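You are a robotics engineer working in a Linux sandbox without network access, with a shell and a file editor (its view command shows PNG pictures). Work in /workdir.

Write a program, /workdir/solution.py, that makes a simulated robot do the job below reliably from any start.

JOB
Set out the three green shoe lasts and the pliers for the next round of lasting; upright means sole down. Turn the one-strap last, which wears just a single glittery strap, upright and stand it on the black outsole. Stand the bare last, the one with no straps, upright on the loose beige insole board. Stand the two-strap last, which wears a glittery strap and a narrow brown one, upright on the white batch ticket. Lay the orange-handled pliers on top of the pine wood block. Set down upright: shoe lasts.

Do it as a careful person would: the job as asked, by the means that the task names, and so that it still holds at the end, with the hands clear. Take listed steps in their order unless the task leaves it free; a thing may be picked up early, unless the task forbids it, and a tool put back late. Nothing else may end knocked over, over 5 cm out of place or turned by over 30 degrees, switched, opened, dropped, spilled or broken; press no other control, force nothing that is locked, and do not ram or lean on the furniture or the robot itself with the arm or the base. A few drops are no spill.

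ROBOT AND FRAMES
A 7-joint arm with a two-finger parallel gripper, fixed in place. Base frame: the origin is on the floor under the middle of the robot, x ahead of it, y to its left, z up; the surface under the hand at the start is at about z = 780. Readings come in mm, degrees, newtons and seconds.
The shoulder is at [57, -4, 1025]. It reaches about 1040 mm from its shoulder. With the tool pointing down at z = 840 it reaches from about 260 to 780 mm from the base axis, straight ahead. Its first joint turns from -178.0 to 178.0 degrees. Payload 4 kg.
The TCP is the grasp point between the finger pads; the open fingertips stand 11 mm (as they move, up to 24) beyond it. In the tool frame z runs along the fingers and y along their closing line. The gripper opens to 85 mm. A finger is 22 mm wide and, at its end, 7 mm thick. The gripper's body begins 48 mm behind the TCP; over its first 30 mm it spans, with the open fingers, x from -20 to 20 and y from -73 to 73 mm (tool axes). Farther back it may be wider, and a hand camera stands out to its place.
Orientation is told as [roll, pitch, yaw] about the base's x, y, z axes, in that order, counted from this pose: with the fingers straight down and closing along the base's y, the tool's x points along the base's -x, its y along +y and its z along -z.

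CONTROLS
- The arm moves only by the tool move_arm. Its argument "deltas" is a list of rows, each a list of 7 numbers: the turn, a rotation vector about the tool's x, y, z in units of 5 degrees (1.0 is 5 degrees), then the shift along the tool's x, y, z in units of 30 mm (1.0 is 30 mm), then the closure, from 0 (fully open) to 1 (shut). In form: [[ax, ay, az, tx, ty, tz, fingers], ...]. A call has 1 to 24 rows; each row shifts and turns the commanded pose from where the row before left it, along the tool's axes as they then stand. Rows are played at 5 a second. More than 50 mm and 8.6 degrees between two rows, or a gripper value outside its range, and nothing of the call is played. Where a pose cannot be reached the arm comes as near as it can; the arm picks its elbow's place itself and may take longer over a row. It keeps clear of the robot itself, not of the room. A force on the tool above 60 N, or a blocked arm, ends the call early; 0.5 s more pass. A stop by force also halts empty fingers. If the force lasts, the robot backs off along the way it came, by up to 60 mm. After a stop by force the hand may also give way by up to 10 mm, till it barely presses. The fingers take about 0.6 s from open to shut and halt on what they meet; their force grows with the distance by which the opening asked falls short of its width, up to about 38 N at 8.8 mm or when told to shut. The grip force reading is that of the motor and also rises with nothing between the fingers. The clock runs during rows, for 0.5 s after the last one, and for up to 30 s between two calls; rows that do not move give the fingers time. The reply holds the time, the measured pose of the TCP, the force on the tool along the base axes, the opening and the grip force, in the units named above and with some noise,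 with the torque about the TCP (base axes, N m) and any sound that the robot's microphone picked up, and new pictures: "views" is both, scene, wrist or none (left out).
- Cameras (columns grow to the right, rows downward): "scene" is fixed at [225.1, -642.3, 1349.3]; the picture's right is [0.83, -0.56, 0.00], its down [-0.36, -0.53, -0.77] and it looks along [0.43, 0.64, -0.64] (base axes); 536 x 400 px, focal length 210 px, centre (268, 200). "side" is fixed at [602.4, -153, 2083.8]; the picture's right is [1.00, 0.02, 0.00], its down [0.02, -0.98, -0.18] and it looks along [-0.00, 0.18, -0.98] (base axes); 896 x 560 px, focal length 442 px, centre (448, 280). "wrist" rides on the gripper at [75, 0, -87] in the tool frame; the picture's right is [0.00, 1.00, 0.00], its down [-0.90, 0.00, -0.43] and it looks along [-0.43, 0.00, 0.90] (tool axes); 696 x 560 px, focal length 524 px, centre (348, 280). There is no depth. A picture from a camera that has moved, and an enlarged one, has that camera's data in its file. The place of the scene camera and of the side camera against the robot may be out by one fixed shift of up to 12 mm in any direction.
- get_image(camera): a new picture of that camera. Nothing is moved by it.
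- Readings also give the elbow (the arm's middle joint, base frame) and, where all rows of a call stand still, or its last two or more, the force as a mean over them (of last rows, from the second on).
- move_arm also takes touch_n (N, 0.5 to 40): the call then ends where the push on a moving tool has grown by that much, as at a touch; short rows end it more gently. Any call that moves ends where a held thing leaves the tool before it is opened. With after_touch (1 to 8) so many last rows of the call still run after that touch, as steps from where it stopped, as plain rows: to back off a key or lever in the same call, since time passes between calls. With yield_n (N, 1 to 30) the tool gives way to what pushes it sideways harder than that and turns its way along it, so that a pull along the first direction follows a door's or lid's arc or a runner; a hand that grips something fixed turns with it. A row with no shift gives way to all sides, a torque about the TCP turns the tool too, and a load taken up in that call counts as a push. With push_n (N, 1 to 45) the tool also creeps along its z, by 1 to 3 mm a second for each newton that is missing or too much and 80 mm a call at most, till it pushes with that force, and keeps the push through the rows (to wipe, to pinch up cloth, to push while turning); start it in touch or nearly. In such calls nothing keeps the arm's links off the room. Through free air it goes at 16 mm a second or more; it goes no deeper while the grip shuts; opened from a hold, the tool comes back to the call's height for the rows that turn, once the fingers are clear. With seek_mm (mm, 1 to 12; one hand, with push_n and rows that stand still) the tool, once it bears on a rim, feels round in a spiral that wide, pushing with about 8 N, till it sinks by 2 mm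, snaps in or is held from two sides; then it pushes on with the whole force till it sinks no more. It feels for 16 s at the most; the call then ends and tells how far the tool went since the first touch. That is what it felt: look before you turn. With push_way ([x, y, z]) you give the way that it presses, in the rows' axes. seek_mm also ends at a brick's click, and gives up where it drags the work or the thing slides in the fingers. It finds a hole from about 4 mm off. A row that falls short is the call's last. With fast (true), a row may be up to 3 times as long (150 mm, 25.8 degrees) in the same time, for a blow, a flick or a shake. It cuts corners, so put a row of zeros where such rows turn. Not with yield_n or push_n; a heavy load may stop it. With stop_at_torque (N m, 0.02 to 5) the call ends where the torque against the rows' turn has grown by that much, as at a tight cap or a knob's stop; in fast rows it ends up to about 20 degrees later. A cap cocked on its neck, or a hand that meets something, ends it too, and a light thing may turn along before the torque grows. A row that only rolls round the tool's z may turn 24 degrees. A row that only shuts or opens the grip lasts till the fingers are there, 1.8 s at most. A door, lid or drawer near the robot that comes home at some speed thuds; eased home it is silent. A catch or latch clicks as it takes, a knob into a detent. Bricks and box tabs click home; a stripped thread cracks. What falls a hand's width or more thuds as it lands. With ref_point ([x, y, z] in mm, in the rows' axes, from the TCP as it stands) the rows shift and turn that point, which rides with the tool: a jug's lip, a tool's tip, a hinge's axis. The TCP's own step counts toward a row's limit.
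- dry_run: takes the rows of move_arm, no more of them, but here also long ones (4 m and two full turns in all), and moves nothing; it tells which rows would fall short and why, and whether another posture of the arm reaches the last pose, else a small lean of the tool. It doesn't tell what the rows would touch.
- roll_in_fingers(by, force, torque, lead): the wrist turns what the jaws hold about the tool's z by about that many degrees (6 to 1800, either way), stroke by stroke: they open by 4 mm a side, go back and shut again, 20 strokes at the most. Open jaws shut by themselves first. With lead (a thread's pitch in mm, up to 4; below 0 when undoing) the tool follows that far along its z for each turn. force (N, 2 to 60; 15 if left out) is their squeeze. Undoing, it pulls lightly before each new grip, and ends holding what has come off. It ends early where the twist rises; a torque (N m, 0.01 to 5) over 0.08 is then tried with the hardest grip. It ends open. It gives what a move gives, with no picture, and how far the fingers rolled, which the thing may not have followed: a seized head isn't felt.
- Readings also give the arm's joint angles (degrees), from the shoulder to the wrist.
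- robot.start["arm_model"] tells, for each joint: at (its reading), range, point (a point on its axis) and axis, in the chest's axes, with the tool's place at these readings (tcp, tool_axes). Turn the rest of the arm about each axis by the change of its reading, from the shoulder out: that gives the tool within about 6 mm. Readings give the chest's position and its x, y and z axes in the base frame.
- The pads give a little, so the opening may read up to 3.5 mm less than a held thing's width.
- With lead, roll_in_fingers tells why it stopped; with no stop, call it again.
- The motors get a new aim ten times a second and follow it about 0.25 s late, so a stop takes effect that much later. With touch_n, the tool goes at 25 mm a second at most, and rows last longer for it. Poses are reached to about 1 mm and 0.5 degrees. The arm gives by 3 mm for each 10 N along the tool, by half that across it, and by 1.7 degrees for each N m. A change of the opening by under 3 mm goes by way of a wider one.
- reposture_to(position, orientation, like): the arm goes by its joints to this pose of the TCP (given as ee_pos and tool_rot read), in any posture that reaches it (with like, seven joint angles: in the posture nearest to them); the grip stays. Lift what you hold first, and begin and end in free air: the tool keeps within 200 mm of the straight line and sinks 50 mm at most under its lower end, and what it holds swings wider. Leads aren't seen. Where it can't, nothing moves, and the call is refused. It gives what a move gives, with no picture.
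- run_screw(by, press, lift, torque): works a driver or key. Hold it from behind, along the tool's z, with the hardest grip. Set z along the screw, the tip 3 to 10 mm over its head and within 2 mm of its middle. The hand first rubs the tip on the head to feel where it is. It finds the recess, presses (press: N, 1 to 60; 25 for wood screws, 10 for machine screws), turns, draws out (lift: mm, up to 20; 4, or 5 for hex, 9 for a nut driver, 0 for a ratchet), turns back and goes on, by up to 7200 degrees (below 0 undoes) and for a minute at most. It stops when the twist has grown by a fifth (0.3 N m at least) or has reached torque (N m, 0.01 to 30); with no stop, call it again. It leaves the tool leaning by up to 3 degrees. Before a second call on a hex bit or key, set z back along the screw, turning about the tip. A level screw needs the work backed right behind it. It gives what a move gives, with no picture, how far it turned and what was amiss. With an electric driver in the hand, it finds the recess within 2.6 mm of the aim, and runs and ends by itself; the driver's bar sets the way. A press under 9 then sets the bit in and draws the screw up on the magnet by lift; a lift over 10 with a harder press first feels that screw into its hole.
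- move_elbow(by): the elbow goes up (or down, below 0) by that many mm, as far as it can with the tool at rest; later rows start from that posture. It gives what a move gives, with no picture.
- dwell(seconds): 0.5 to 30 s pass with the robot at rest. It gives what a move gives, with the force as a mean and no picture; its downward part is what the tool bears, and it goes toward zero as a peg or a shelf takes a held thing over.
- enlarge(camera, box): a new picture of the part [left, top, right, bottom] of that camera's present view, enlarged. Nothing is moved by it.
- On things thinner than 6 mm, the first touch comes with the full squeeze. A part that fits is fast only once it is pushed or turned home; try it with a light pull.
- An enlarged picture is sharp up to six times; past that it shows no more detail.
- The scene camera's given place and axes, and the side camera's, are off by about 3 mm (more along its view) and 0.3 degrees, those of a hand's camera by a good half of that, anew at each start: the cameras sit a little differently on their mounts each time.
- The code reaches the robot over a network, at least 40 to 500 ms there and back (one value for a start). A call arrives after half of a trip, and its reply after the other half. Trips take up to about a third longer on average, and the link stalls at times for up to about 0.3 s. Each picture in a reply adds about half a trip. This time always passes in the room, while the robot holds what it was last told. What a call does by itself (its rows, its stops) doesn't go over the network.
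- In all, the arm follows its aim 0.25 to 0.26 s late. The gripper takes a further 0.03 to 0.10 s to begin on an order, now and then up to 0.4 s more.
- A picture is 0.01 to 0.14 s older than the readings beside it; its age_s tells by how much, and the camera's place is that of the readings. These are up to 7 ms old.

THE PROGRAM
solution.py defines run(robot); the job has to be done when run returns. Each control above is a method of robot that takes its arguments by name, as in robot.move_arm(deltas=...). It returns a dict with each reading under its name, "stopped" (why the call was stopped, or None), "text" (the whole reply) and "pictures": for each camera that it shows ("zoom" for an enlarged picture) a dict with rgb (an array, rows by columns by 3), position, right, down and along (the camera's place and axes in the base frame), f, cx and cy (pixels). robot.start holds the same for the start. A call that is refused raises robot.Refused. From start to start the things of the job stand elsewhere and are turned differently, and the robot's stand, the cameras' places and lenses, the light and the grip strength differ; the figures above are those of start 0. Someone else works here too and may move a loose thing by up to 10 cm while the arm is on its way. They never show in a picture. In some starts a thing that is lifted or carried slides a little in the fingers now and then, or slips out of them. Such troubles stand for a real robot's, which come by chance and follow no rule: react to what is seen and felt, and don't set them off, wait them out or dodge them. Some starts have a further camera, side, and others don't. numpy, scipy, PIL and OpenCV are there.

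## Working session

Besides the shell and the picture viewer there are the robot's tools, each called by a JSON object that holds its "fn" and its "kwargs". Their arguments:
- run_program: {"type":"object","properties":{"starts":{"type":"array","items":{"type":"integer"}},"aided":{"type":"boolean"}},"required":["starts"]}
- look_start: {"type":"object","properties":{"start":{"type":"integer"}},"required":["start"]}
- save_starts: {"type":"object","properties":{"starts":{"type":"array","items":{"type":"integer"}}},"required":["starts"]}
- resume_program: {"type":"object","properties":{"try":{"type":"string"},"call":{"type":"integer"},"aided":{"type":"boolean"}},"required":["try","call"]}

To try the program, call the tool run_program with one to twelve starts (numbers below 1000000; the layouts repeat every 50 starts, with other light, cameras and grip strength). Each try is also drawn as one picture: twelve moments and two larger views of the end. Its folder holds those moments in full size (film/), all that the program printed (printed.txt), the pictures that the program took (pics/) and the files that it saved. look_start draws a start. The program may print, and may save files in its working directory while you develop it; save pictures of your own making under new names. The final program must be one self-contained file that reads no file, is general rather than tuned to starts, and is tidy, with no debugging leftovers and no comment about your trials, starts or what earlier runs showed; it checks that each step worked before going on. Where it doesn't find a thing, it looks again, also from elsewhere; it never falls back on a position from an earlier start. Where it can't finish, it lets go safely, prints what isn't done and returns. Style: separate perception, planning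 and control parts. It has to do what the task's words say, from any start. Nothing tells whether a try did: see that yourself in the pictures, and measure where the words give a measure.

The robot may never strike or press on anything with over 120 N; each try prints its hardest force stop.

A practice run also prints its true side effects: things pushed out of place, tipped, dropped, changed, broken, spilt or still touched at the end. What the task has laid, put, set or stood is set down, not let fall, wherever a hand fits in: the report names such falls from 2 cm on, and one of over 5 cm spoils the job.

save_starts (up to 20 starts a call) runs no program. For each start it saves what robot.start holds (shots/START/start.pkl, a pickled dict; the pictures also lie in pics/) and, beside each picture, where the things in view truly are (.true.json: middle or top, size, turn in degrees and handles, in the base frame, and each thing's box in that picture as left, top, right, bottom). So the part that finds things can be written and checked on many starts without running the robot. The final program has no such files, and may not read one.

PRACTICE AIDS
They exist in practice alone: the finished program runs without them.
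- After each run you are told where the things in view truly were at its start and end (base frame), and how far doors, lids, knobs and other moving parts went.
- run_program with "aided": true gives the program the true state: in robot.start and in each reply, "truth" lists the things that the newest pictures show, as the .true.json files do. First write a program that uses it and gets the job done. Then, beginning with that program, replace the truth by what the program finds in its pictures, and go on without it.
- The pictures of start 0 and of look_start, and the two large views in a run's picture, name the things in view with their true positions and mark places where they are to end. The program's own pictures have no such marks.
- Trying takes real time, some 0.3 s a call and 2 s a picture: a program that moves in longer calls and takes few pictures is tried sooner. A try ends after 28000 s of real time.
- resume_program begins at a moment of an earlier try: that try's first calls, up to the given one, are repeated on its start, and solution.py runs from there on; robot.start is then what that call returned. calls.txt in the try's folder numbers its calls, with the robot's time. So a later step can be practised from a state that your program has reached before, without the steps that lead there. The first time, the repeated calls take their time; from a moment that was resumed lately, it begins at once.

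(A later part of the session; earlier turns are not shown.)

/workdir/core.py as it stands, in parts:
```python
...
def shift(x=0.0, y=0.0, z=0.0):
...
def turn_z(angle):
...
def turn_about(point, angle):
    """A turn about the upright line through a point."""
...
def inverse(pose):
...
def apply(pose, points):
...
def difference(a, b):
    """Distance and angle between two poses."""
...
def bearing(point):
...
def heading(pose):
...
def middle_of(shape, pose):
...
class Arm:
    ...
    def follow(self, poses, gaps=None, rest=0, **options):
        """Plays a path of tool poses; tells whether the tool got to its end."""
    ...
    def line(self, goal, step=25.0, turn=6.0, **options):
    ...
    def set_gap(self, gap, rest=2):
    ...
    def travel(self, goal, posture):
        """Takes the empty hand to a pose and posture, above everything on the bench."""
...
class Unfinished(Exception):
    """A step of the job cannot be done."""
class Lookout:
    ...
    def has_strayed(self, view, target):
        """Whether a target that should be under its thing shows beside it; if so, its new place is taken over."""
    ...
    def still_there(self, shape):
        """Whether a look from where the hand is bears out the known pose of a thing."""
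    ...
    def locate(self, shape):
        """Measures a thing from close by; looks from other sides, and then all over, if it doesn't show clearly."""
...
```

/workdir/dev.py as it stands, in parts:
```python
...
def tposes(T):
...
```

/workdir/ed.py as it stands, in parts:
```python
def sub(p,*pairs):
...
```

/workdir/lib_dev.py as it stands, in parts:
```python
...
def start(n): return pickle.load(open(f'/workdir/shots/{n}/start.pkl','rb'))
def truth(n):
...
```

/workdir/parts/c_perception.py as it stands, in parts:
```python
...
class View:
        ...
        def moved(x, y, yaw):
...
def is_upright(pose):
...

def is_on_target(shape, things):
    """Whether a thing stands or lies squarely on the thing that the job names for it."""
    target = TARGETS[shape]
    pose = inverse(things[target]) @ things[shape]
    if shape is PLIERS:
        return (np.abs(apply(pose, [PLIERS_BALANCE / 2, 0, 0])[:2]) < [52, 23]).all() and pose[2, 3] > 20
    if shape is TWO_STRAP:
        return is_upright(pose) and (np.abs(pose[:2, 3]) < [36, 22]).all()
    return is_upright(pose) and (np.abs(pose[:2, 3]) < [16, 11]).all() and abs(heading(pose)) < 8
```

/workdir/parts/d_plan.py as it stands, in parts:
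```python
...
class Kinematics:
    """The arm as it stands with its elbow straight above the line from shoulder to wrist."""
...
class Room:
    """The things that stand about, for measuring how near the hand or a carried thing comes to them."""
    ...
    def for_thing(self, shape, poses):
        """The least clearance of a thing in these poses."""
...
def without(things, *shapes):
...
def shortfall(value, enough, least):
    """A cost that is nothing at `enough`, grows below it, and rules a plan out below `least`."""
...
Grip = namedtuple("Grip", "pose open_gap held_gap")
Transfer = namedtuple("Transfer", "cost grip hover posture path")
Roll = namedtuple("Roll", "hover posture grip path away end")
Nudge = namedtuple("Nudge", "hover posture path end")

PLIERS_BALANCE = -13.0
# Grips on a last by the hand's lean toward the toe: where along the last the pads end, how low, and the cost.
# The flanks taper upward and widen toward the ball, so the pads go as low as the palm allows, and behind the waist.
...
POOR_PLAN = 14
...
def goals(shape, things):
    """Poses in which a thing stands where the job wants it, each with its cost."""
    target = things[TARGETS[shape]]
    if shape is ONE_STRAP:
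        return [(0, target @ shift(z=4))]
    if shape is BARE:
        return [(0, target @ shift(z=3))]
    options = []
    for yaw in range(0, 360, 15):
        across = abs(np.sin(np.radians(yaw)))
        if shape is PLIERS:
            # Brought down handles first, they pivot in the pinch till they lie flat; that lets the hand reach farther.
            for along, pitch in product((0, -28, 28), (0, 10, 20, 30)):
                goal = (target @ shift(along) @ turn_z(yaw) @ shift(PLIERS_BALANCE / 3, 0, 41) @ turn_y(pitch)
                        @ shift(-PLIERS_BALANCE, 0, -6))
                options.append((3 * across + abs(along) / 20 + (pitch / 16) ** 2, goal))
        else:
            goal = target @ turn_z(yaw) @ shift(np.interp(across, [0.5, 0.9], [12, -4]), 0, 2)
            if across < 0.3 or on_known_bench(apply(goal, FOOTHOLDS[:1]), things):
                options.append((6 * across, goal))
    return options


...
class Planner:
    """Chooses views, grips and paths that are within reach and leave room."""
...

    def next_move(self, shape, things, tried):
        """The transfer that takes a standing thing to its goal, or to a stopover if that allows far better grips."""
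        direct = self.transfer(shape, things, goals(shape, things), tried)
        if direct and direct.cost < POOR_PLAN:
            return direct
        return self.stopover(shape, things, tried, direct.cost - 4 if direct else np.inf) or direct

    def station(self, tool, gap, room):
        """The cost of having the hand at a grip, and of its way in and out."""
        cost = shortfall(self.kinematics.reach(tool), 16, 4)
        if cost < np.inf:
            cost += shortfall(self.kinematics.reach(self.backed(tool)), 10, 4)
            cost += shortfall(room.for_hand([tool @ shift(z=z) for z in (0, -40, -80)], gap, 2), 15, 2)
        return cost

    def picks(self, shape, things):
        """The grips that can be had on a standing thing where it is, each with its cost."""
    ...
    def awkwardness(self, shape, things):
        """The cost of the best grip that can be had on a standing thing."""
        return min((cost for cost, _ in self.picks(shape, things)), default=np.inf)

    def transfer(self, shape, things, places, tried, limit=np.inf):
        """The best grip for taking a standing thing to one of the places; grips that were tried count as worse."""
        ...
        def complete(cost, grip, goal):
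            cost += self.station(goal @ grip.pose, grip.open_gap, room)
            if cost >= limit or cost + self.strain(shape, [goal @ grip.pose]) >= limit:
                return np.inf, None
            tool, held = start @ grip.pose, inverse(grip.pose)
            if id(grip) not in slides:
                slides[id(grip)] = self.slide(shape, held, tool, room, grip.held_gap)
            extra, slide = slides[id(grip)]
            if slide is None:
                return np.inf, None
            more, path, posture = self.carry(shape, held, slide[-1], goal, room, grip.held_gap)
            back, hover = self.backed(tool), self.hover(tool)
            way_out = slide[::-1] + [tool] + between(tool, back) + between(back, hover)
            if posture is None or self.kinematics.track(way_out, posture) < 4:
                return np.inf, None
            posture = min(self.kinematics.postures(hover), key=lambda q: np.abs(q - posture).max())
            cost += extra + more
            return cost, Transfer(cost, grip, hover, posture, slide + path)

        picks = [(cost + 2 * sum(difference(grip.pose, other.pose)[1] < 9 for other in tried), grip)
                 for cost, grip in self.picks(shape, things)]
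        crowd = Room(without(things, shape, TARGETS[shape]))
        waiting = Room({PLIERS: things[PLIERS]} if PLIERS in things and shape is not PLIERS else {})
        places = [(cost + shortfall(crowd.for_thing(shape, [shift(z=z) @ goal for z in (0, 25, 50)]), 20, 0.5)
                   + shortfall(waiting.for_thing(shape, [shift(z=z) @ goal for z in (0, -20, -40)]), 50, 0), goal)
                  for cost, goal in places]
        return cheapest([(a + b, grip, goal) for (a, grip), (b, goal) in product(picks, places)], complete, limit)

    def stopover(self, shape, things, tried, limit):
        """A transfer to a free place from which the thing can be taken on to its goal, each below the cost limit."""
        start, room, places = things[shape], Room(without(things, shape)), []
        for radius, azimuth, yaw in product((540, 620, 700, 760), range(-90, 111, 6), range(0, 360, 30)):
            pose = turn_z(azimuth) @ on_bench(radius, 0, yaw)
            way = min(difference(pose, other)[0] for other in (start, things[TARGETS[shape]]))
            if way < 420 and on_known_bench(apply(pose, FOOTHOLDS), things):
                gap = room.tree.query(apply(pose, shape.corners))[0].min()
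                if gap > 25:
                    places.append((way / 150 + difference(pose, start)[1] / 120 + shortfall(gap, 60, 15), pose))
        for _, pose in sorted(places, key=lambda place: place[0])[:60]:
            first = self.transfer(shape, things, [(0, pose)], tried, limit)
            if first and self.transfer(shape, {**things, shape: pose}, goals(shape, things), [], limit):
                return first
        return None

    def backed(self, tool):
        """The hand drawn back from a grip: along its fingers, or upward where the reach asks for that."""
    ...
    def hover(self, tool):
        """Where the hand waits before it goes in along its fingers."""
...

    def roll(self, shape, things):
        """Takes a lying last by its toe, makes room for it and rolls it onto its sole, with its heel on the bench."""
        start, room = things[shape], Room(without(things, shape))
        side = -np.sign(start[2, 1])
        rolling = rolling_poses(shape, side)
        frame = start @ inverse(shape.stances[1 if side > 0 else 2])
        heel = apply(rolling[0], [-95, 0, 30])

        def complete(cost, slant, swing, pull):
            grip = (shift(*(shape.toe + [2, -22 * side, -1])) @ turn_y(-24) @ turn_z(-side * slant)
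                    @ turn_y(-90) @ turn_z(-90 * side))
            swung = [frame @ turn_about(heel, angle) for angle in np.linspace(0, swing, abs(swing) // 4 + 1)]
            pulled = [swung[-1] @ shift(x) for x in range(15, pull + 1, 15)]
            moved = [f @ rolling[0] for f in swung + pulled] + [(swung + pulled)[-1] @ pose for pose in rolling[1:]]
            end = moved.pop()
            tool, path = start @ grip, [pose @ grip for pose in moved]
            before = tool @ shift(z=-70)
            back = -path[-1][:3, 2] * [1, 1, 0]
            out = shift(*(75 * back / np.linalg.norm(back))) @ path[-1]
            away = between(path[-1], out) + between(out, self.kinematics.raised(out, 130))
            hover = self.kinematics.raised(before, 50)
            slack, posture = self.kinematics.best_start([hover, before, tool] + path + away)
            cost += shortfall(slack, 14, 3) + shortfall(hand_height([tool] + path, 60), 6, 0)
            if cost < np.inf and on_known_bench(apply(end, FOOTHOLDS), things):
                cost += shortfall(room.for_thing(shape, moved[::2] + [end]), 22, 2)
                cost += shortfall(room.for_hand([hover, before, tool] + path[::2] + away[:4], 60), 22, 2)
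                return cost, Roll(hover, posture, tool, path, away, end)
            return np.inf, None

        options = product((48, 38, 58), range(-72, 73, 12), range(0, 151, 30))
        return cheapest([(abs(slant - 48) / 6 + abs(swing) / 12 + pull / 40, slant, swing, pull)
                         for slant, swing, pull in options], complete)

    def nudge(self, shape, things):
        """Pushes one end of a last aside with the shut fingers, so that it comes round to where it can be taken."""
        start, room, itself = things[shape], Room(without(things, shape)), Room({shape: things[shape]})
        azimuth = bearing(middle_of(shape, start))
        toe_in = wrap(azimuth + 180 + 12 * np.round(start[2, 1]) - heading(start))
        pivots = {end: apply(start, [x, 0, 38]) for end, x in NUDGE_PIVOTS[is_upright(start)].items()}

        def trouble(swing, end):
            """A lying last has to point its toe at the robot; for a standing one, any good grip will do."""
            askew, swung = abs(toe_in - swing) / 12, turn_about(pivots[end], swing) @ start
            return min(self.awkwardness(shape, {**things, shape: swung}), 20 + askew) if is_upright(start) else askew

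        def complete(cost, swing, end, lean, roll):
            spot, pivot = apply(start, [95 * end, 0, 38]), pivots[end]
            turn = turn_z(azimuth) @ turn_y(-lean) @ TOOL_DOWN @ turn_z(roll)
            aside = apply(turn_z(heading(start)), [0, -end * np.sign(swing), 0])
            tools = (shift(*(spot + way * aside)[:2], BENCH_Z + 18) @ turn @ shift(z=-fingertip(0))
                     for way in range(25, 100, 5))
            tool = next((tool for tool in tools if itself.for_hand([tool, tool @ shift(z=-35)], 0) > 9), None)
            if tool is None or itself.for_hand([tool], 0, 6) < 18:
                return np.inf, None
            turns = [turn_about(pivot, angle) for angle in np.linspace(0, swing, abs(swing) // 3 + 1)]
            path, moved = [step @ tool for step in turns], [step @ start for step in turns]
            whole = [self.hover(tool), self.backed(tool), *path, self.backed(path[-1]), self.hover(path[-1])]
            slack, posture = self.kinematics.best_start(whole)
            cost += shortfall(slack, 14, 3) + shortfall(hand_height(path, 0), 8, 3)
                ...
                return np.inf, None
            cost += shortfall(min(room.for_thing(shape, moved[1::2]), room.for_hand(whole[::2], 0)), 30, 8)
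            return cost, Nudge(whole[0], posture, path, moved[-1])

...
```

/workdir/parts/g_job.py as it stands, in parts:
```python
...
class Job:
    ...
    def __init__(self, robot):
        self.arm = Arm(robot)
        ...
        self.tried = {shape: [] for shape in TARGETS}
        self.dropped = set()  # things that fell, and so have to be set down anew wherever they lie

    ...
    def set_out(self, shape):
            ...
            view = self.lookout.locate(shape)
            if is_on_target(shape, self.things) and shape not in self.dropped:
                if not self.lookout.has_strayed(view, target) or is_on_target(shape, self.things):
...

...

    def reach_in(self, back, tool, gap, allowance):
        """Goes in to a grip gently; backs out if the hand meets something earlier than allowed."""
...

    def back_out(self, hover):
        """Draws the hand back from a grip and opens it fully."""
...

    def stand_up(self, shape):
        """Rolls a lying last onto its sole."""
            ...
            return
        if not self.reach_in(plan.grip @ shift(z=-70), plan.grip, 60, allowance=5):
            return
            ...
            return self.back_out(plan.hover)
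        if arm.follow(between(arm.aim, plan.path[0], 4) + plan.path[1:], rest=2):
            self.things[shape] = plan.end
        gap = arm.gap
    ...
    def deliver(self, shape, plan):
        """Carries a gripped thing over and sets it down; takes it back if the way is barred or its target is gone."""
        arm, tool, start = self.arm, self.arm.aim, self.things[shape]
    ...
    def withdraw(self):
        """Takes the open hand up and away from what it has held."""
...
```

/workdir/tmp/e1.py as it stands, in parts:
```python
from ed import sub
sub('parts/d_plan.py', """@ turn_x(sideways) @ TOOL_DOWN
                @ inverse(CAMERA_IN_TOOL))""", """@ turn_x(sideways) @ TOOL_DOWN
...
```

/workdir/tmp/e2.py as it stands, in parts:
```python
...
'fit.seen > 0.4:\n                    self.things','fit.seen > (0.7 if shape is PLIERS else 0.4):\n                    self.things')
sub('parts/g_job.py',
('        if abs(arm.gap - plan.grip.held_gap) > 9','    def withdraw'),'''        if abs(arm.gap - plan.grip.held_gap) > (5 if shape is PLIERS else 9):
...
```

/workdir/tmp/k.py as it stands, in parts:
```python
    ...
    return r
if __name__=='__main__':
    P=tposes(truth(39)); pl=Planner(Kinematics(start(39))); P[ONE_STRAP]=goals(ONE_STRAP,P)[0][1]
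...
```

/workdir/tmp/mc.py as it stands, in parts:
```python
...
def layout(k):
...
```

```bash
cd /workdir && cat > tmp/cl.py <<'EOF'
from tmp.p import *
import collections
D=collections.defaultdict(list)
for n in range(40):
    P=tposes(truth(n))
    for a in P:
        D[a.name].append(int(Room(without(P,a)).for_thing(a,[P[a],shift(z=15)@P[a]])))
for k,v in D.items(): print(k,sorted(v)[:20])
from tmp.mc import ra
print([ra(tposes(truth(n))[ONE_STRAP]) for n in range(40)])
EOF
PYTHONPATH=. python tmp/cl.py; sleep 420; tail -n +16 tmp/mc1.txt
```

```text
63 |bar r498 a-154->r854 a-67 c38 l-25 s-20 T 99s
70 |bar r863 a-95->r543 a9 swing r870 a-109 swing r877 a-124 15s
72 |pli r727 a-154->r1000 a-135 c18 l32 s-2 H 31s
78 |one r734 a-149->r310 a26 c16 l20 s20 T 22s
83 |one r752 a-149->r401 a-59 nudge nudge c14 l20 s20 T 42s
90 |one r752 a-149->r374 a104 nudge NONE 19s
96 |bar r629 a25->r939 a98 NONE 38s
98 |bar r875 a-38->r847 a-88 NONE 23s
101 |bar r809 a95->r461 a99 c20 l40 s20 H 33s
107 |one r763 a-145->r339 a-144 nudge NONE 19s
108 |bar r872 a-98->r606 a-70 swing r879 a-113 swing r886 a-128 12s
112 |pli r723 a-129->r977 a94 c17 l32 s-2 H 42sTraceback (most recent call last):
  File "/workdir/tmp/cl.py", line 1, in <module>
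    from tmp.p import *
  File "/workdir/tmp/p.py", line 1, in <module>
    from dev import *
  File "/workdir/dev.py", line 2, in <module>
    from core import *
  File "/workdir/core.py", line 10, in <module>
    import cv2
ModuleNotFoundError: No module named 'cv2'
```

```bash
cd /workdir && PYTHONPATH=/workdir:$PYTHONPATH python tmp/cl.py; tail -n +28 tmp/mc1.txt
```

```text
one-strap last [40, 43, 44, 57, 58, 60, 61, 66, 66, 66, 66, 67, 67, 67, 67, 67, 67, 68, 72, 76]
outsole [21, 24, 25, 26, 27, 28, 29, 30, 30, 34, 35, 36, 41, 42, 43, 44, 45, 46, 47, 48]
bare last [39, 58, 60, 69, 74, 78, 79, 79, 80, 83, 84, 87, 91, 92, 92, 95, 100, 100, 100, 100]
insole board [49, 53, 58, 61, 64, 65, 66, 78, 92, 93, 93, 100, 100, 100, 100, 100, 100, 100, 100, 100]
two-strap last [28, 38, 42, 45, 46, 46, 48, 49, 51, 55, 55, 57, 59, 59, 61, 62, 63, 64, 69, 71]
batch ticket [9, 18, 25, 28, 28, 28, 29, 29, 30, 30, 31, 37, 37, 41, 41, 42, 43, 45, 46, 46]
pliers [9, 18, 27, 32, 37, 40, 42, 43, 49, 54, 57, 63, 64, 64, 65, 65, 66, 71, 73, 74]
pine block [32, 40, 44, 49, 49, 57, 71, 74, 83, 93, 96, 100, 100, 100, 100, 100, 100, 100, 100, 100]
['r771 a-157', 'r743 a-152', 'r752 a-149', 'r752 a-149', 'r771 a-165', 'r745 a-145', 'r713 a-140', 'r752 a-149', 'r801 a-149', 'r763 a-145', 'r752 a-149', 'r752 a-149', 'r743 a-152', 'r786 a-162', 'r743 a-152', 'r771 a-165', 'r785 a-172', 'r743 a-152', 'r794 a-169', 'r751 a-149', 'r786 a-160', 'r752 a-149', 'r792 a-153', 'r771 a-165', 'r752 a-149', 'r743 a-152', 'r785 a-172', 'r763 a-145', 'r786 a-160', 'r743 a-152', 'r786 a-160', 'r785 a-172', 'r763 a-145', 'r713 a-140', 'r734 a-149', 'r752 a-149', 'r752 a-149', 'r801 a-149', 'r734 a-149', 'r786 a-160']
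115 |one r752 a-149->r388 a-176 nudge nudge NONE 43s
119 |bar r855 a103->r486 a-59 swing r869 a132 10s
```

```bash
cd /workdir && cat > tmp/k2.py <<'EOF'
from tmp.mc import *
for k in (10,13,36,42,43,90,107,115):
    n,P=layout(k); pl=Planner(Kinematics(start(n)))
    near={s.name[:3]:int(Room({s:P[s]}).for_thing(ONE_STRAP,[P[ONE_STRAP]])) for s in P if s is not ONE_STRAP}
    r=pl.roll(ONE_STRAP,P); s=''
    if r:
        Q={**P,ONE_STRAP:r.end}; s='%s awk %.1f %s'%(ra(r.end),pl.awkwardness(ONE_STRAP,Q),{s.name[:3]:d for s in P if s is not ONE_STRAP and (d:=int(Room({s:P[s]}).for_thing(ONE_STRAP,[r.end])))<70})
    print(k,{a:b for a,b in near.items() if b<70},s)
print([ra(tposes(truth(n))[INSOLE]) for n in range(40)])
print([ra(tposes(truth(n))[BARE]) for n in range(40)])
EOF
PYTHONPATH=/workdir:$PYTHONPATH python tmp/k2.py; tail -n +30 tmp/mc1.txt
```

```text
10 {'two': 46} r657 a-147 awk inf {'two': 2, 'bat': 39}
13 {'two': 33, 'bat': 54} r694 a-146 awk 15.2 {'two': 2, 'bat': 18}
36 {'two': 53} 
42 {'two': 41, 'bat': 69} r657 a-147 awk inf {'two': 2, 'bat': 30}
43 {'two': 38} 
90 {'two': 29} 
107 {'two': 24, 'pin': 54} 
115 {'two': 26} 
['r758 a49', 'r538 a134', 'r377 a65', 'r435 a-51', 'r773 a-47', 'r492 a-113', 'r390 a13', 'r581 a125', 'r563 a-91', 'r382 a-160', 'r367 a-127', 'r519 a76', 'r486 a101', 'r589 a-140', 'r442 a-161', 'r793 a12', 'r935 a-11', 'r405 a-25', 'r869 a-27', 'r550 a12', 'r677 a169', 'r462 a-162', 'r478 a-20', 'r870 a-14', 'r565 a111', 'r593 a56', 'r735 a-157', 'r460 a129', 'r604 a174', 'r438 a-82', 'r578 a-149', 'r683 a82', 'r485 a59', 'r373 a-79', 'r634 a20', 'r437 a107', 'r476 a63', 'r644 a96', 'r680 a6', 'r519 a-159']
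['r818 a42', 'r773 a-67', 'r669 a53', 'r813 a36', 'r778 a41', 'r678 a108', 'r675 a71', 'r896 a-28', 'r795 a55', 'r597 a70', 'r779 a52', 'r676 a159', 'r733 a-79', 'r786 a70', 'r705 a46', 'r606 a-147', 'r628 a-129', 'r740 a42', 'r881 a-49', 'r754 a94', 'r842 a-50', 'r818 a0', 'r702 a42', 'r510 a-174', 'r640 a-91', 'r752 a77', 'r806 a143', 'r719 a99', 'r845 a30', 'r777 a13', 'r841 a80', 'r868 a-36', 'r792 a80', 'r692 a-13', 'r716 a55', 'r737 a97', 'r706 a-2', 'r792 a67', 'r773 a49', 'r840 a91']
123 |one r752 a-149->r349 a99 nudge 23s
125 |one r745 a-145->r372 a145 nudge 57s
129 |one r763 a-145->r379 a139 nudge NONE 49s
133 |one r786 a-162->r423 a-17 swing r779 a-116 24s
```

```bash
cd /workdir && cat > tmp/top.py <<'EOF'
from tmp.mc import *
def draw(P,extra=(),label='',c=None,half=330):
    c=middle_of(ONE_STRAP,P[ONE_STRAP]) if c is None else c
    im=np.full((330,330,3),255,np.uint8); az=bearing(c); T=turn_z(-az)@shift(*-c)
    def px(p): q=apply(T,p); return np.c_[165-q[:,1]*165/half,130-q[:,0]*165/half].astype(np.int32)
    col={ONE_STRAP:(0,150,0),BARE:(0,200,100),TWO_STRAP:(150,150,0),OUTSOLE:(0,0,0),INSOLE:(120,180,220),TICKET:(200,200,200),PLIERS:(0,120,255),BLOCK:(60,150,200)}
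    for s,p in P.items():
        for q in s.quads: cv2.fillConvexPoly(im,px(apply(p,q)),col.get(s,(0,255,255)))
    for s,p in extra: cv2.polylines(im,[cv2.convexHull(px(apply(p,s.corners)))],True,(0,0,255))
    cv2.putText(im,label,(3,15),0,.5,(0,0,0)); cv2.rectangle(im,(0,0),(329,329),(0,0,0)); return im
if __name__=='__main__':
    ims=[]
    for k in (10,13,36,42,43,90,107,129):
        n,P=layout(k); pl=Planner(Kinematics(start(n))); r=pl.roll(ONE_STRAP,P)
        ims.append(draw(P,[(ONE_STRAP,r.end)] if r else [],str(k)))
    cv2.imwrite('tmp/top.png',np.vstack([np.hstack(ims[:4]),np.hstack(ims[4:])]))
EOF
PYTHONPATH=/workdir:$PYTHONPATH python tmp/top.py
```

```text
(no output)
```

View /workdir/tmp/top.png

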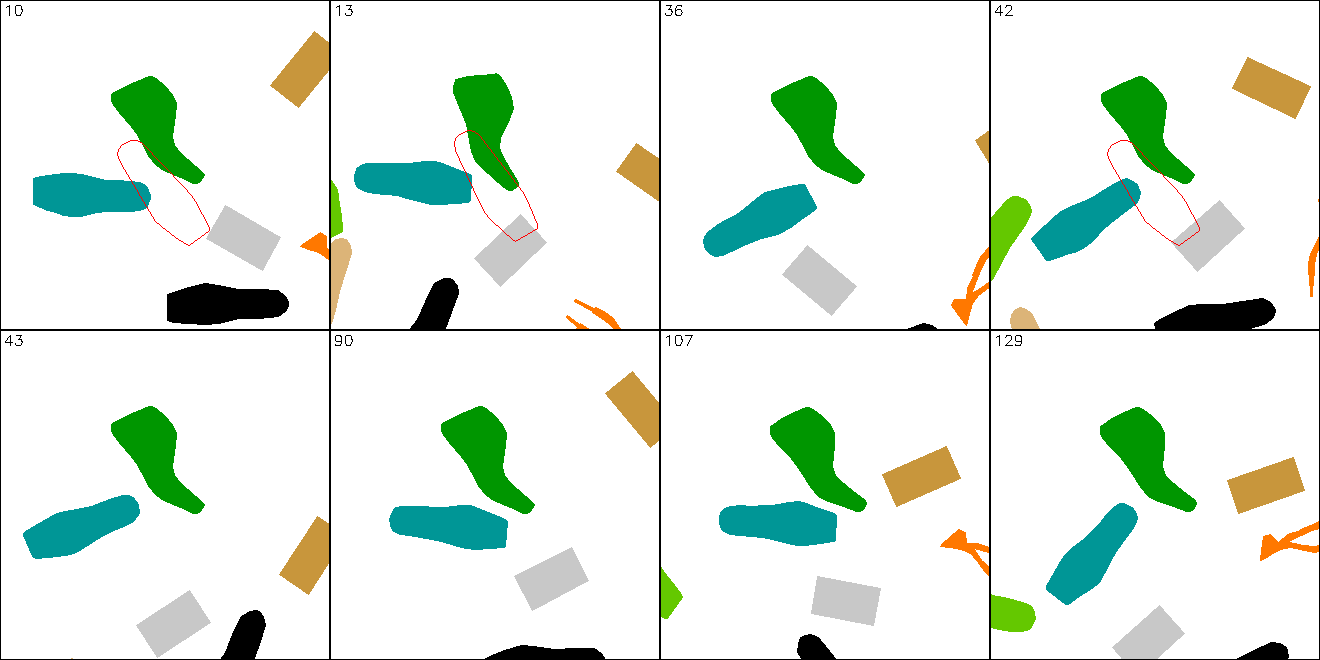

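```bash
cd /workdir && tail -n +34 tmp/mc1.txt; pkill -f tmp/mc.py; sleep 1; time ./py tmp/p.py 'range(40)' > tmp/p1.txt; cut -c1-150 tmp/p1.txt
```

```text
138 |bar r897 a-135->r877 a-98 NONE 51s
145 |one r743 a-152->r338 a116 via c14 l20 s20 T 14s
 0 roll 48,0,88 c19/37 |one l20 s0 H c1  h75 |bar l-25 s0 T c2  P0.07 h75 |two l-25 s0 T c2  h45 |pli l16 s-1 H c2  h61 p10 3s
 1 roll 48,0,58 c14/62 |one l20 s0 T c0  h45 |bar l12 s-14 H c7  P0.10 h75 |two l-15 s0 T c2  h45 |pli l0 s0 H c0  h45 p0 4s
 2 roll 38,0,29 c19/26 |one l20 s7 H c2  h110 |bar l12 s0 T c1  h75 |two l12 s0 T c1  h45 |pli l24 s-1 H c4  h61 p10 3s
 3 roll 48,0,58 c14/16 |one l20 s0 H c1  h75 |bar l-25 s0 T c3  P0.14 h110 |two l12 s0 T c1  h45 |pli l0 s0 H c0  h45 p0 4s
 4 roll 48,12,9 c16/37 |one l20 s0 T c1  h150 |bar l-25 s0 T c3  h110 |two l-25 s0 T c5  h45 |pli l24 s-1 H c4  h61 p10 3s
 5 roll 48,0,29 c9/16 |one l20 s0 T c1  h75 |bar l20 s0 H c1  h110 |two l-25 s0 T c2  h75 |pli l8 s0 H c1  h61 p10 6s
 6 roll 48,0,0 c73/23 |one l20 s0 T c0  h45 |bar l20 s0 T c1  h110 |two l20 s0 T c3  h75 |pli l16 s-1 H c2  h61 p10 1s
 7 roll 48,0,0 c34/64 |one l20 s0 H c1  h45 |bar VIA l-35 s0 T c5  SLIDE P-0.07 |bar l-25 s0 T c2  h75 |two l-15 s0 T c2  h45 |pli l16 s-1 H c1  h91 p
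 8 roll 38,0,0 c58/88 |one l30 s0 T c0  h45 |bar l-25 s0 T c3  P0.07 h75 |two l-15 s0 T c3  h45 |pli VIA l0 s0 H c1  |pli l24 s-1 H c8  G0.06 h92 p30 
 9 roll 48,0,58 c14/35 |one l20 s0 T c1  h110 |bar l20 s0 T c1  h45 |two l12 s0 T c1  h45 |pli l16 s-1 H c3  h61 p10 4s
10 roll 48,0,58 c14/16 |one l20 s0 T c1  h110 |bar l-25 s0 H c3  h45 |two l12 s0 T c1  h45 |pli l24 s-1 H c6  G0.12 h77 p20 4s
11 roll 48,0,0 c100/57 |one l20 s0 H c1  h45 |bar l20 s0 T c0  h75 |two l20 s0 T c0  h45 |pli l24 s-1 H c2  h61 p10 2s
12 roll 48,0,29 c22/85 |one l20 s0 T c1  h150 |bar l20 s-7 H c2  h75 |two l-25 s0 T c3  h75 |pli l8 s0 H c0  h75 p0 2s
13 roll 48,0,88 c18/35 |one l20 s0 H c1  h110 |bar l12 s20 H c10  P0.15 h75 |two l-15 s0 T c2  h45 |pli l16 s-1 H c1  h61 p10 3s
14 roll 48,0,0 c62/58 |one l20 s0 H c1  h45 |bar l12 s7 H c2  h75 |two l20 s0 T c0  h45 |pli l8 s0 T c1  h61 p10 3s
15 roll 48,0,0 c15/63 |one l48 s14 H c13  h110 |bar l-15 s0 T c2  h75 |two l-15 s0 T c2  h45 |pli l16 s-1 H c2  h61 p10 2s
16 roll 48,12,9 c16/37 |one l20 s0 T c1  P0.12 h150 |bar VIA l12 s0 T c1  |bar l-52 s0 T c7  G0.05 h75 |two l-15 s0 T c6  h110 |pli l24 s-1 H c2  h61 
17 roll 48,0,29 c15/65 |one l20 s0 T c0  h75 |bar l-15 s0 T c3  h110 |two l-25 s0 T c6  h45 |pli l24 s-1 H c4  h61 p10 2s
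18 roll 48,12,38 c16/58 |one l20 s0 T c1  h150 |bar l-52 s0 T c9  SLIDE P-0.11 h75 |two l-15 s0 T c3  h110 |pli l24 s-1 H c4  G0.15 h61 p10 5s
19 roll 48,0,0 c57/80 |one l20 s0 T c0  h45 |bar l20 s7 T c1  P0.11 h75 |two l-25 s0 T c2  h45 |pli l8 s0 H c2  h77 p20 2s
20 roll 48,0,88 c18/41 |one l20 s0 T c1  h150 |bar VIA l-45 s0 T c6  P0.02 |bar l20 s-14 H c5  h75 |two l-15 s0 T c2  h45 |pli l16 s-1 H c2  h61 p10 7
21 roll 48,0,0 c72/36 |one l20 s0 H c1  h45 |bar l-25 s7 T c8  h75 |two l12 s0 T c8  h45 |pli l16 s-1 H c4  h91 p10 5s
22 roll 48,0,0 c100/86 |one l20 s0 T c2  P0.08 h45 |bar l12 s7 T c2  h75 |two l-25 s7 T c8  P0.08 h110 |pli l16 s-1 H c1  h91 p10 1s
23 roll 48,0,29 c55/21 |one l20 s0 H c1  h45 |bar l-25 s0 H c9  G-0.04 h110 |two l-25 s0 T c2  h45 |pli l16 s-1 T c1  h61 p10 3s
24 roll 48,0,0 c91/28 |one l20 s0 T c1  h110 |bar l30 s0 H c1  h75 |two l20 s0 T c4  h75 |pli l16 s-1 H c3  h91 p10 5s
25 roll 48,0,0 c49/61 |one l20 s0 T c1  h110 |bar l20 s14 T c4  h75 |two l20 s0 T c2  h45 |pli l8 s0 H c0  h45 p0 2s
26 roll 48,12,9 c16/37 |one l20 s0 T c1  P0.12 h150 |bar l40 s0 H c2  P0.12 h75 |two l-25 s0 T c2  h45 |pli l16 s-1 H c4  h126 p10 8s
27 roll 48,0,58 c13/17 |one l20 s0 T c1  h150 |bar l20 s0 T c0  h75 |two l12 s0 T c1  h45 |pli l8 s0 H c0  h61 p10 5s
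28 roll 48,0,0 c99/68 |one l20 s0 T c0  P0.11 h45 |bar VIA l-35 s0 T c3  |bar l0 s7 H c8  h75 |two l20 s0 T c0  h45 |pli l16 s-1 H c2  h61 p10 5s
29 roll 48,0,29 c65/22 |one l20 s0 T c1  h110 |bar l-25 s0 T c2  h75 |two l12 s0 T c3  h110 |pli l8 s0 T c2  h75 p0 5s
30 roll 48,0,0 c100/96 |one l20 s0 H c1  P0.11 h45 |bar VIA l-15 s20 T c39  SLIDE P-0.05 |bar l-15 s0 T c2  h75 |two l-15 s0 T c2  h45 |pli l16 s-1 H 
31 roll 48,12,9 c16/37 |one l20 s0 H c2  P0.13 h150 |bar l-45 s0 T c5  P0.10 h75 |two l-25 s0 T c3  h110 |pli l16 s-1 H c1  h61 p10 4s
32 roll 38,0,0 c42/15 |one l20 s0 H c1  h110 |bar l20 s20 T c9  P0.08 h110 |two l20 s0 T c0  h45 |pli VIA l8 s0 H c0  |pli l32 s-2 H c15  G0.02 h92 p3
33 roll 48,0,0 c43/25 |one l20 s0 T c1  h75 |bar l-25 s0 T c2  h75 |two l12 s0 T c3  h110 |pli l16 s-1 H c11  G0.10 h182 p20 17s
34 roll 48,0,0 c89/66 |one l20 s0 T c0  h45 |bar l12 s7 T c2  h110 |two l20 s0 T c0  h45 |pli l8 s0 T c0  h45 p0 2s
35 roll 38,0,29 c42/10 |one l20 s0 H c2  h150 |bar l20 s7 T c1  h75 |two l12 s0 T c1  h45 |pli l24 s-1 H c15  G0.03 h92 p30 60s
36 roll 38,0,58 c38/17 |one l20 s0 T c1  h110 |bar l-25 s0 T c2  h75 |two l12 s0 T c1  h45 |pli l16 s-1 H c4  G0.15 h77 p20 10s
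37 roll 38,0,58 c23/51 |one l20 s0 T c1  h110 |bar l-25 s7 T c6  P0.10 h75 |two l-15 s0 T c7  h45 |pli VIA l0 s0 T c0  |pli l16 s-1 H c3  h77 p20 27s
38 roll 48,0,0 c61/23 |one l20 s0 T c1  h110 |bar l-25 s0 T c2  h75 |two l-15 s0 T c2  h45 |pli l24 s-1 T c8  G0.12 h92 p30 8s
39 roll 48,0,88 c47/34 |one l20 s0 H c1  h45 |bar NONE r848 a95->r530 |two l12 s0 T c1  h45 |pli l32 s-2 T c5  G0.13 h91 p10 6s
real	2m59.844s
user	5m51.599s
sys	0m0.523s
```

```bash
cd /workdir && for d in runs/04[2-9]* runs/050*; do awk -v d=$(basename $d) '/approach pliers/{p=$5" "$7} /set_gap/&&p{g=$4" "$5} /carry/&&p{printf "%s %s gap %s -> %s %s; ", substr(d,10), p, g, $4, $6; p=""}' $d/log.txt 2>/dev/null; done | fold -w 200; cat parts/c_perception.py | sed -n 1,60p
```

```text
108 l0 H gap 38 F20 -> True 38; 108 l32 H gap 38 F21 -> True 38; 157 l16 H gap 39 F27 -> True 39; 168 l24 H gap 39 F32 -> True 39; 170 l16 H gap 39 F44 -> True 39; 173 l16 T gap 39 F24 -> True 37; 178
 l16 H gap 38 F41 -> True 38; 66 l24 H gap 39 F20 -> True 39; 32 l0 H gap 38 F32 -> True 38; 32 l32 H gap 38 F32 -> True 36; 

# ----------------------------------------------------------------------------
# Perception: the shapes are drawn into the wrist pictures and moved till they fit
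# ----------------------------------------------------------------------------

CAMERA_IN_TOOL = shift(75, 0, -87) @ turn_y(-25.66) @ turn_z(90)

Fit = namedtuple("Fit", "shape pose agreement seen")


def ramp(value, zero, one):
    return np.clip((value - zero) / (one - zero), 0, 1)


def disc(radius):
    return cv2.getStructuringElement(cv2.MORPH_ELLIPSE, (2 * max(1, round(radius)) + 1,) * 2)


def surroundings(shape, drawn, pixel):
    """The pixels by which a fit is judged: the ticket's own paper, for the others also a rim round them."""
    return (cv2.erode(drawn, disc(2 / pixel)) if shape is TICKET else cv2.dilate(drawn, disc(10 / pixel))) > 0


class Camera:
    """A pinhole camera, and the drawing of shapes as it sees them."""

    def __init__(self, pose, focal, centre, size):
        self.pose, self.focal, self.centre, self.size = pose, focal, np.asarray(centre, float), size
        self.place, self.from_base = pose[:3, 3], inverse(pose)

    def project(self, points):
        local = apply(self.from_base, points)
        return self.centre - 0.5 + self.focal * local[..., :2] / np.maximum(local[..., 2:], 10)

    def point_at(self, pixel, z):
        ray = self.pose[:3, :3] @ [*((np.asarray(pixel) + 0.5 - self.centre) / self.focal), 1]
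        return self.place + ray * (z - self.place[2]) / min(ray[2], -0.05)

    def pixel_size(self, point):
        return max(apply(self.from_base, point)[2], 100) / self.focal

    def draw(self, shape, pose):
        """A picture with 2 where the shape shows its colour and 1 on the rest of it."""
        quads = apply(pose, shape.quads)
        rays = quads.mean(1) - self.place
        facing = np.flatnonzero(np.einsum("ij,ij->i", shape.normals @ pose[:3, :3].T, rays) < 0)
        if shape in LASTS:
            facing = facing[np.argsort(-np.linalg.norm(rays[facing], axis=1))]
        else:
            facing = facing[::-1]
        picture = np.zeros(self.size[::-1], np.uint8)
        for corners, painted in zip(np.round(16 * self.project(quads[facing])).astype(np.int32), shape.painted[facing]):
            cv2.fillConvexPoly(picture, corners, 2 if painted else 1, shift=4)
        return picture

    def window(self, middle, reach, scale):
        """The camera of a reduced square cut-out, so many pixels to each side of the middle."""
        half = int(np.ceil(reach * scale))
        return Camera(self.pose, self.focal * scale, (self.centre - 0.5 - middle) * scale + half, (2 * half, 2 * half))
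```

```bash
cd /workdir && cp -r parts tmp/parts_before_next_step && cat > tmp/e.py <<'EOF'
from ed import sub
sub('parts/d_plan.py',
'''Transfer = namedtuple("Transfer", "cost grip hover posture path")
Roll = namedtuple("Roll", "hover posture grip path away end")
Nudge = namedtuple("Nudge", "hover posture path end")

PLIERS_BALANCE = -13.0
''','''# The kinds of move. Each begins with the hand at `hover` in `posture`, and leaves the thing `shape` in the pose `end`.
Transfer = namedtuple("Transfer", "cost shape hover posture grip path end")
Roll = namedtuple("Roll", "cost shape hover posture grip path away end")
Nudge = namedtuple("Nudge", "shape hover posture path end")

PLIERS_BALANCE, LAST_BALANCE = -13.0, -20.0
''',
'''    if shape is ONE_STRAP:
        return [(0, target @ shift(z=4))]
    if shape is BARE:
        return [(0, target @ shift(z=3))]
''','''    if shape in (ONE_STRAP, BARE):  # heel on heel and toe on toe; askew only where the reach allows nothing better
        return [(cost, target @ shift(LAST_BALANCE, 0, 3 + (shape is ONE_STRAP)) @ turn_z(yaw) @ shift(-LAST_BALANCE))
                for cost, yaw in ((0, 0), (11, -12), (11, 12), (17, -24), (17, 24))]
''',
('    def next_move(self','    def station(self'),
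'''    def next_step(self, shape, things, tried):
        """The move that takes a thing straight on; if that one is poor, a move that prepares a better one."""
        direct = self.direct(shape, things, tried)
        if direct and direct.cost < POOR_PLAN:
            return direct
        limit = direct.cost - 4 if direct else np.inf
        return (self.stopover(shape, things, tried, min(limit, POOR_PLAN)) or self.clearing(shape, things, tried)
                or self.nudge(shape, things) or limit > POOR_PLAN and self.stopover(shape, things, tried, limit)
                or direct)

    def direct(self, shape, things, tried, limit=np.inf):
        """The transfer of a standing thing to its target, or the roll of a lying one."""
        if is_upright(things[shape]):
            return self.transfer(shape, things, goals(shape, things), tried, limit)
        return self.roll(shape, things, limit)

    def clearing(self, shape, things, tried):
        """A transfer that sets aside a last whose turn is yet to come, if it is what hinders a thing."""
        for other in LASTS:
            if other is shape or other not in things or TARGETS[other] not in things or is_on_target(other, things):
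                continue
            if self.direct(shape, without(things, other), tried, POOR_PLAN - 4):
                return self.stopover(other, things, tried, POOR_PLAN, avoid=[shape])
        return None

''',
'''        """The cost of the best grip that can be had on a standing thing."""
        return min((cost for cost, _ in self.picks(shape, things)), default=np.inf)
''','''        """The cost of the best grip that can be had on a standing thing, or of the roll of a lying one."""
        if is_upright(things[shape]):
            return min((cost for cost, _ in self.picks(shape, things)), default=np.inf)
        roll = self.roll(shape, things, 20)
        return roll.cost if roll else np.inf
''',
'Transfer(cost, grip, hover, posture, slide + path)','Transfer(cost, shape, hover, posture, grip, slide + path, goal)',
'for other in tried), grip)','for other in tried[shape]), grip)',
'''    def stopover(self, shape, things, tried, limit):
        """A transfer to a free place from which the thing can be taken on to its goal, each below the cost limit."""
        start, room, places = things[shape], Room(without(things, shape)), []
''','''    def stopover(self, shape, things, tried, limit, avoid=()):
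        """A transfer to a free place from which the thing can be taken on to its goal, each below the cost limit."""
        start, room, places = things[shape], Room(without(things, shape)), []
        if not is_upright(start) or self.awkwardness(shape, things) >= limit:
            return None
        avoided = Room({other: things[other] for other in avoid})
''',
'''                gap = room.tree.query(apply(pose, shape.corners))[0].min()
                if gap > 25:
                    places.append((way / 150 + difference(pose, start)[1] / 120 + shortfall(gap, 60, 15), pose))
''','''                gap, berth = (near.tree.query(apply(pose, shape.corners))[0].min() for near in (room, avoided))
                if gap > 25 and berth > 100:
                    cost = way / 150 + difference(pose, start)[1] / 120
                    places.append((cost + shortfall(gap, 60, 15) + shortfall(berth, 220, 100), pose))
''',
'goals(shape, things), [], limit):','goals(shape, things), {shape: []}, limit):',
'def roll(self, shape, things):','def roll(self, shape, things, limit):',
'moved[::2] + [end]), 22, 2)','moved[::2] + [end]), 20, 6)',
'Roll(hover, posture, tool, path, away, end)','Roll(cost, shape, hover, posture, tool, path, away, end)',
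'for slant, swing, pull in options], complete)','for slant, swing, pull in options], complete, limit)',
'''        start, room, itself = things[shape], Room(without(things, shape)), Room({shape: things[shape]})
        azimuth''','''        if shape is PLIERS or self.awkwardness(shape, things) < POOR_PLAN:
            return None
        start, room, itself = things[shape], Room(without(things, shape)), Room({shape: things[shape]})
        azimuth''',
'''            """A lying last has to point its toe at the robot; for a standing one, any good grip will do."""
            askew, swung = abs(toe_in - swing) / 12, turn_about(pivots[end], swing) @ start
            return min(self.awkwardness(shape, {**things, shape: swung}), 20 + askew) if is_upright(start) else askew
''','''            """Where one push is not enough for a good grip, it should at least bring the toe nearer the robot."""
            swung = turn_about(pivots[end], swing) @ start
            return min(self.awkwardness(shape, {**things, shape: swung}), 20 + abs(toe_in - swing) / 12)
''',
'Nudge(whole[0], posture, path, moved[-1])','Nudge(shape, whole[0], posture, path, moved[-1])')
sub('parts/c_perception.py',
'def is_on_target(shape, things):','def is_on_target(shape, things, askew=0):',
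'''    return is_upright(pose) and (np.abs(pose[:2, 3]) < [16, 11]).all() and abs(heading(pose)) < 8''',
'''    offset = apply(pose, [LAST_BALANCE, 0, 0])[:2] - [LAST_BALANCE, 0]
    return is_upright(pose) and (np.abs(offset) < [16, 11]).all() and abs(heading(pose)) < 8 + askew''',
'"""Whether a thing stands or lies squarely on the thing that the job names for it."""',
'"""Whether a thing stands or lies on what the job names for it: squarely, or no more askew than it was meant to."""')
sub('parts/g_job.py',
'''        self.dropped = set()''','''        self.askew = dict.fromkeys(TARGETS, 0)  # by how much each was meant to be turned against its target
        self.dropped = set()''',
('            if is_on_target(shape, self.things) and shape not','    def reach_in('),
'''            if self.is_done(shape) and (not self.lookout.has_strayed(view, target) or self.is_done(shape)):
                return moves
            self.advance(shape)
        raise Unfinished("it would not stay there")

    def is_done(self, shape):
        return is_on_target(shape, self.things, self.askew[shape]) and shape not in self.dropped

    def advance(self, shape):
        """Makes one move that brings a thing nearer to its target."""
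        pose, target = self.things[shape], TARGETS[shape]
        if is_upright(pose) and Room({shape: pose}).for_thing(target, [self.things[target]]) > 15:
            self.lookout.locate(target)
        plan = self.planner.next_step(shape, self.things, self.tried)
        if plan and plan.shape is not shape:  # a neighbour has to make room, so it is measured first
            self.lookout.locate(plan.shape)
            plan = self.planner.next_step(shape, self.things, self.tried)
        if plan is None:
            raise Unfinished("no move that helps is within reach")
        if self.approach(plan):
            {Roll: self.stand_up, Nudge: self.nudge, Transfer: self.move}[type(plan)](plan)
        if plan.shape is not shape:
            self.lookout.locate(plan.shape)

    def approach(self, plan):
        """Goes to where a move begins and looks again; tells whether the thing is still where the plan has it."""
        if not self.arm.travel(plan.hover, plan.posture):
            return False
        doubted, self.doubted = self.doubted, self.things[plan.shape]
        confirmed = doubted is not None and max(difference(doubted, self.doubted)) < 4
        if self.lookout.still_there(plan.shape) or confirmed:
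            self.doubted = None
        return self.doubted is None

''',
('    def stand_up(self','        if not self.reach_in(plan.grip @'),
'''    def stand_up(self, plan):
        """Rolls a lying last onto its sole."""
        arm = self.arm
''',
'''rest=2):
            self.things[shape] = plan.end''','''rest=2):
            self.things[plan.shape] = plan.end''',
('    def nudge(self','        """Carries a gripped'),
'''    def nudge(self, plan):
        """Swings a last round on the bench with the shut fingers."""
        if self.reach_in(self.planner.backed(plan.path[0]), plan.path[0], 0, allowance=5):
            if self.arm.follow(plan.path, touch_n=15):
                self.things[plan.shape] = plan.end
            self.back_out(self.planner.hover(self.arm.aim))

    def move(self, plan):
        """Takes a standing thing to its target or to a stopover."""
        shape = plan.shape
        self.tried[shape].append(plan.grip)
        self.askew[shape] = abs(heading(inverse(self.things[TARGETS[shape]]) @ plan.end))
        if self.grasp(shape, plan):
            self.deliver(shape, plan)
            self.withdraw()

    def grasp(self, shape, plan):
        """Closes the fingers on a standing thing; tells whether they hold as much as they should."""
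        arm, tool, slender = self.arm, self.things[shape] @ plan.grip.pose, shape is PLIERS
        if not self.reach_in(self.planner.backed(tool), tool, plan.grip.open_gap, allowance=5 if slender else 10):
            return False
        for tries_left in (2, 1, 0):
            arm.set_gap(0, rest=3)
            excess = arm.gap - plan.grip.held_gap
            if abs(excess) < (2.5 if slender else 9):
                return True
            arm.set_gap(plan.grip.open_gap)
            if not (slender and abs(excess) < 9 and tries_left):
                break
            # The shanks spread toward the sleeves, so their width tells which way the pads have missed the spot.
            arm.line(shift(*(-4 * np.sign(excess) * self.things[shape][:3, 0])) @ arm.aim, rest=1)
        self.back_out(plan.hover)
        return False

    def deliver(self, shape, plan):
''')
EOF
cat ed.py; ./py tmp/e.py; awk 'length>120{print FILENAME": "FNR}' parts/*.py; grep -n "def nudge" -B3 -A3 parts/g_job.py;  grep -n "def deliver" -B3 -A3 parts/g_job.py; grep -n "def stand_up" -A8 parts/g_job.py
```

```text
def sub(p,*pairs):
    p='/workdir/'+p; s=open(p).read()
    for a,b in zip(pairs[::2],pairs[1::2]):
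        if isinstance(a,tuple): i=s.index(a[0]); j=s.index(a[1],i) if a[1] else len(s); s=s[:i]+b+s[j:]
        else: assert a in s,a; s=s.replace(a,b)
    open(p,'w').write(s)
118-        arm.follow([offset @ pose for pose in plan.away])
119-        arm.set_gap(FULL_GAP)
120-
121:    def nudge(self, plan):
122-        """Swings a last round on the bench with the shut fingers."""
123-        if self.reach_in(self.planner.backed(plan.path[0]), plan.path[0], 0, allowance=5):
124-            if self.arm.follow(plan.path, touch_n=15):
152-        self.back_out(plan.hover)
153-        return False
154-
155:    def deliver(self, shape, plan):
156-        """Carries a gripped thing over and sets it down; takes it back if the way is barred or its target is gone."""
157-        arm, tool, start = self.arm, self.arm.aim, self.things[shape]
158-        short, held = inverse(start @ plan.grip.pose) @ tool, inverse(tool) @ start
103:    def stand_up(self, plan):
104-        """Rolls a lying last onto its sole."""
105-        arm = self.arm
106-        if not self.reach_in(plan.grip @ shift(z=-70), plan.grip, 60, allowance=5):
107-            return
108-        arm.set_gap(0, rest=3)
109-        if not 20 < arm.gap < 46:
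110-            arm.set_gap(60)
111-            return self.back_out(plan.hover)
```

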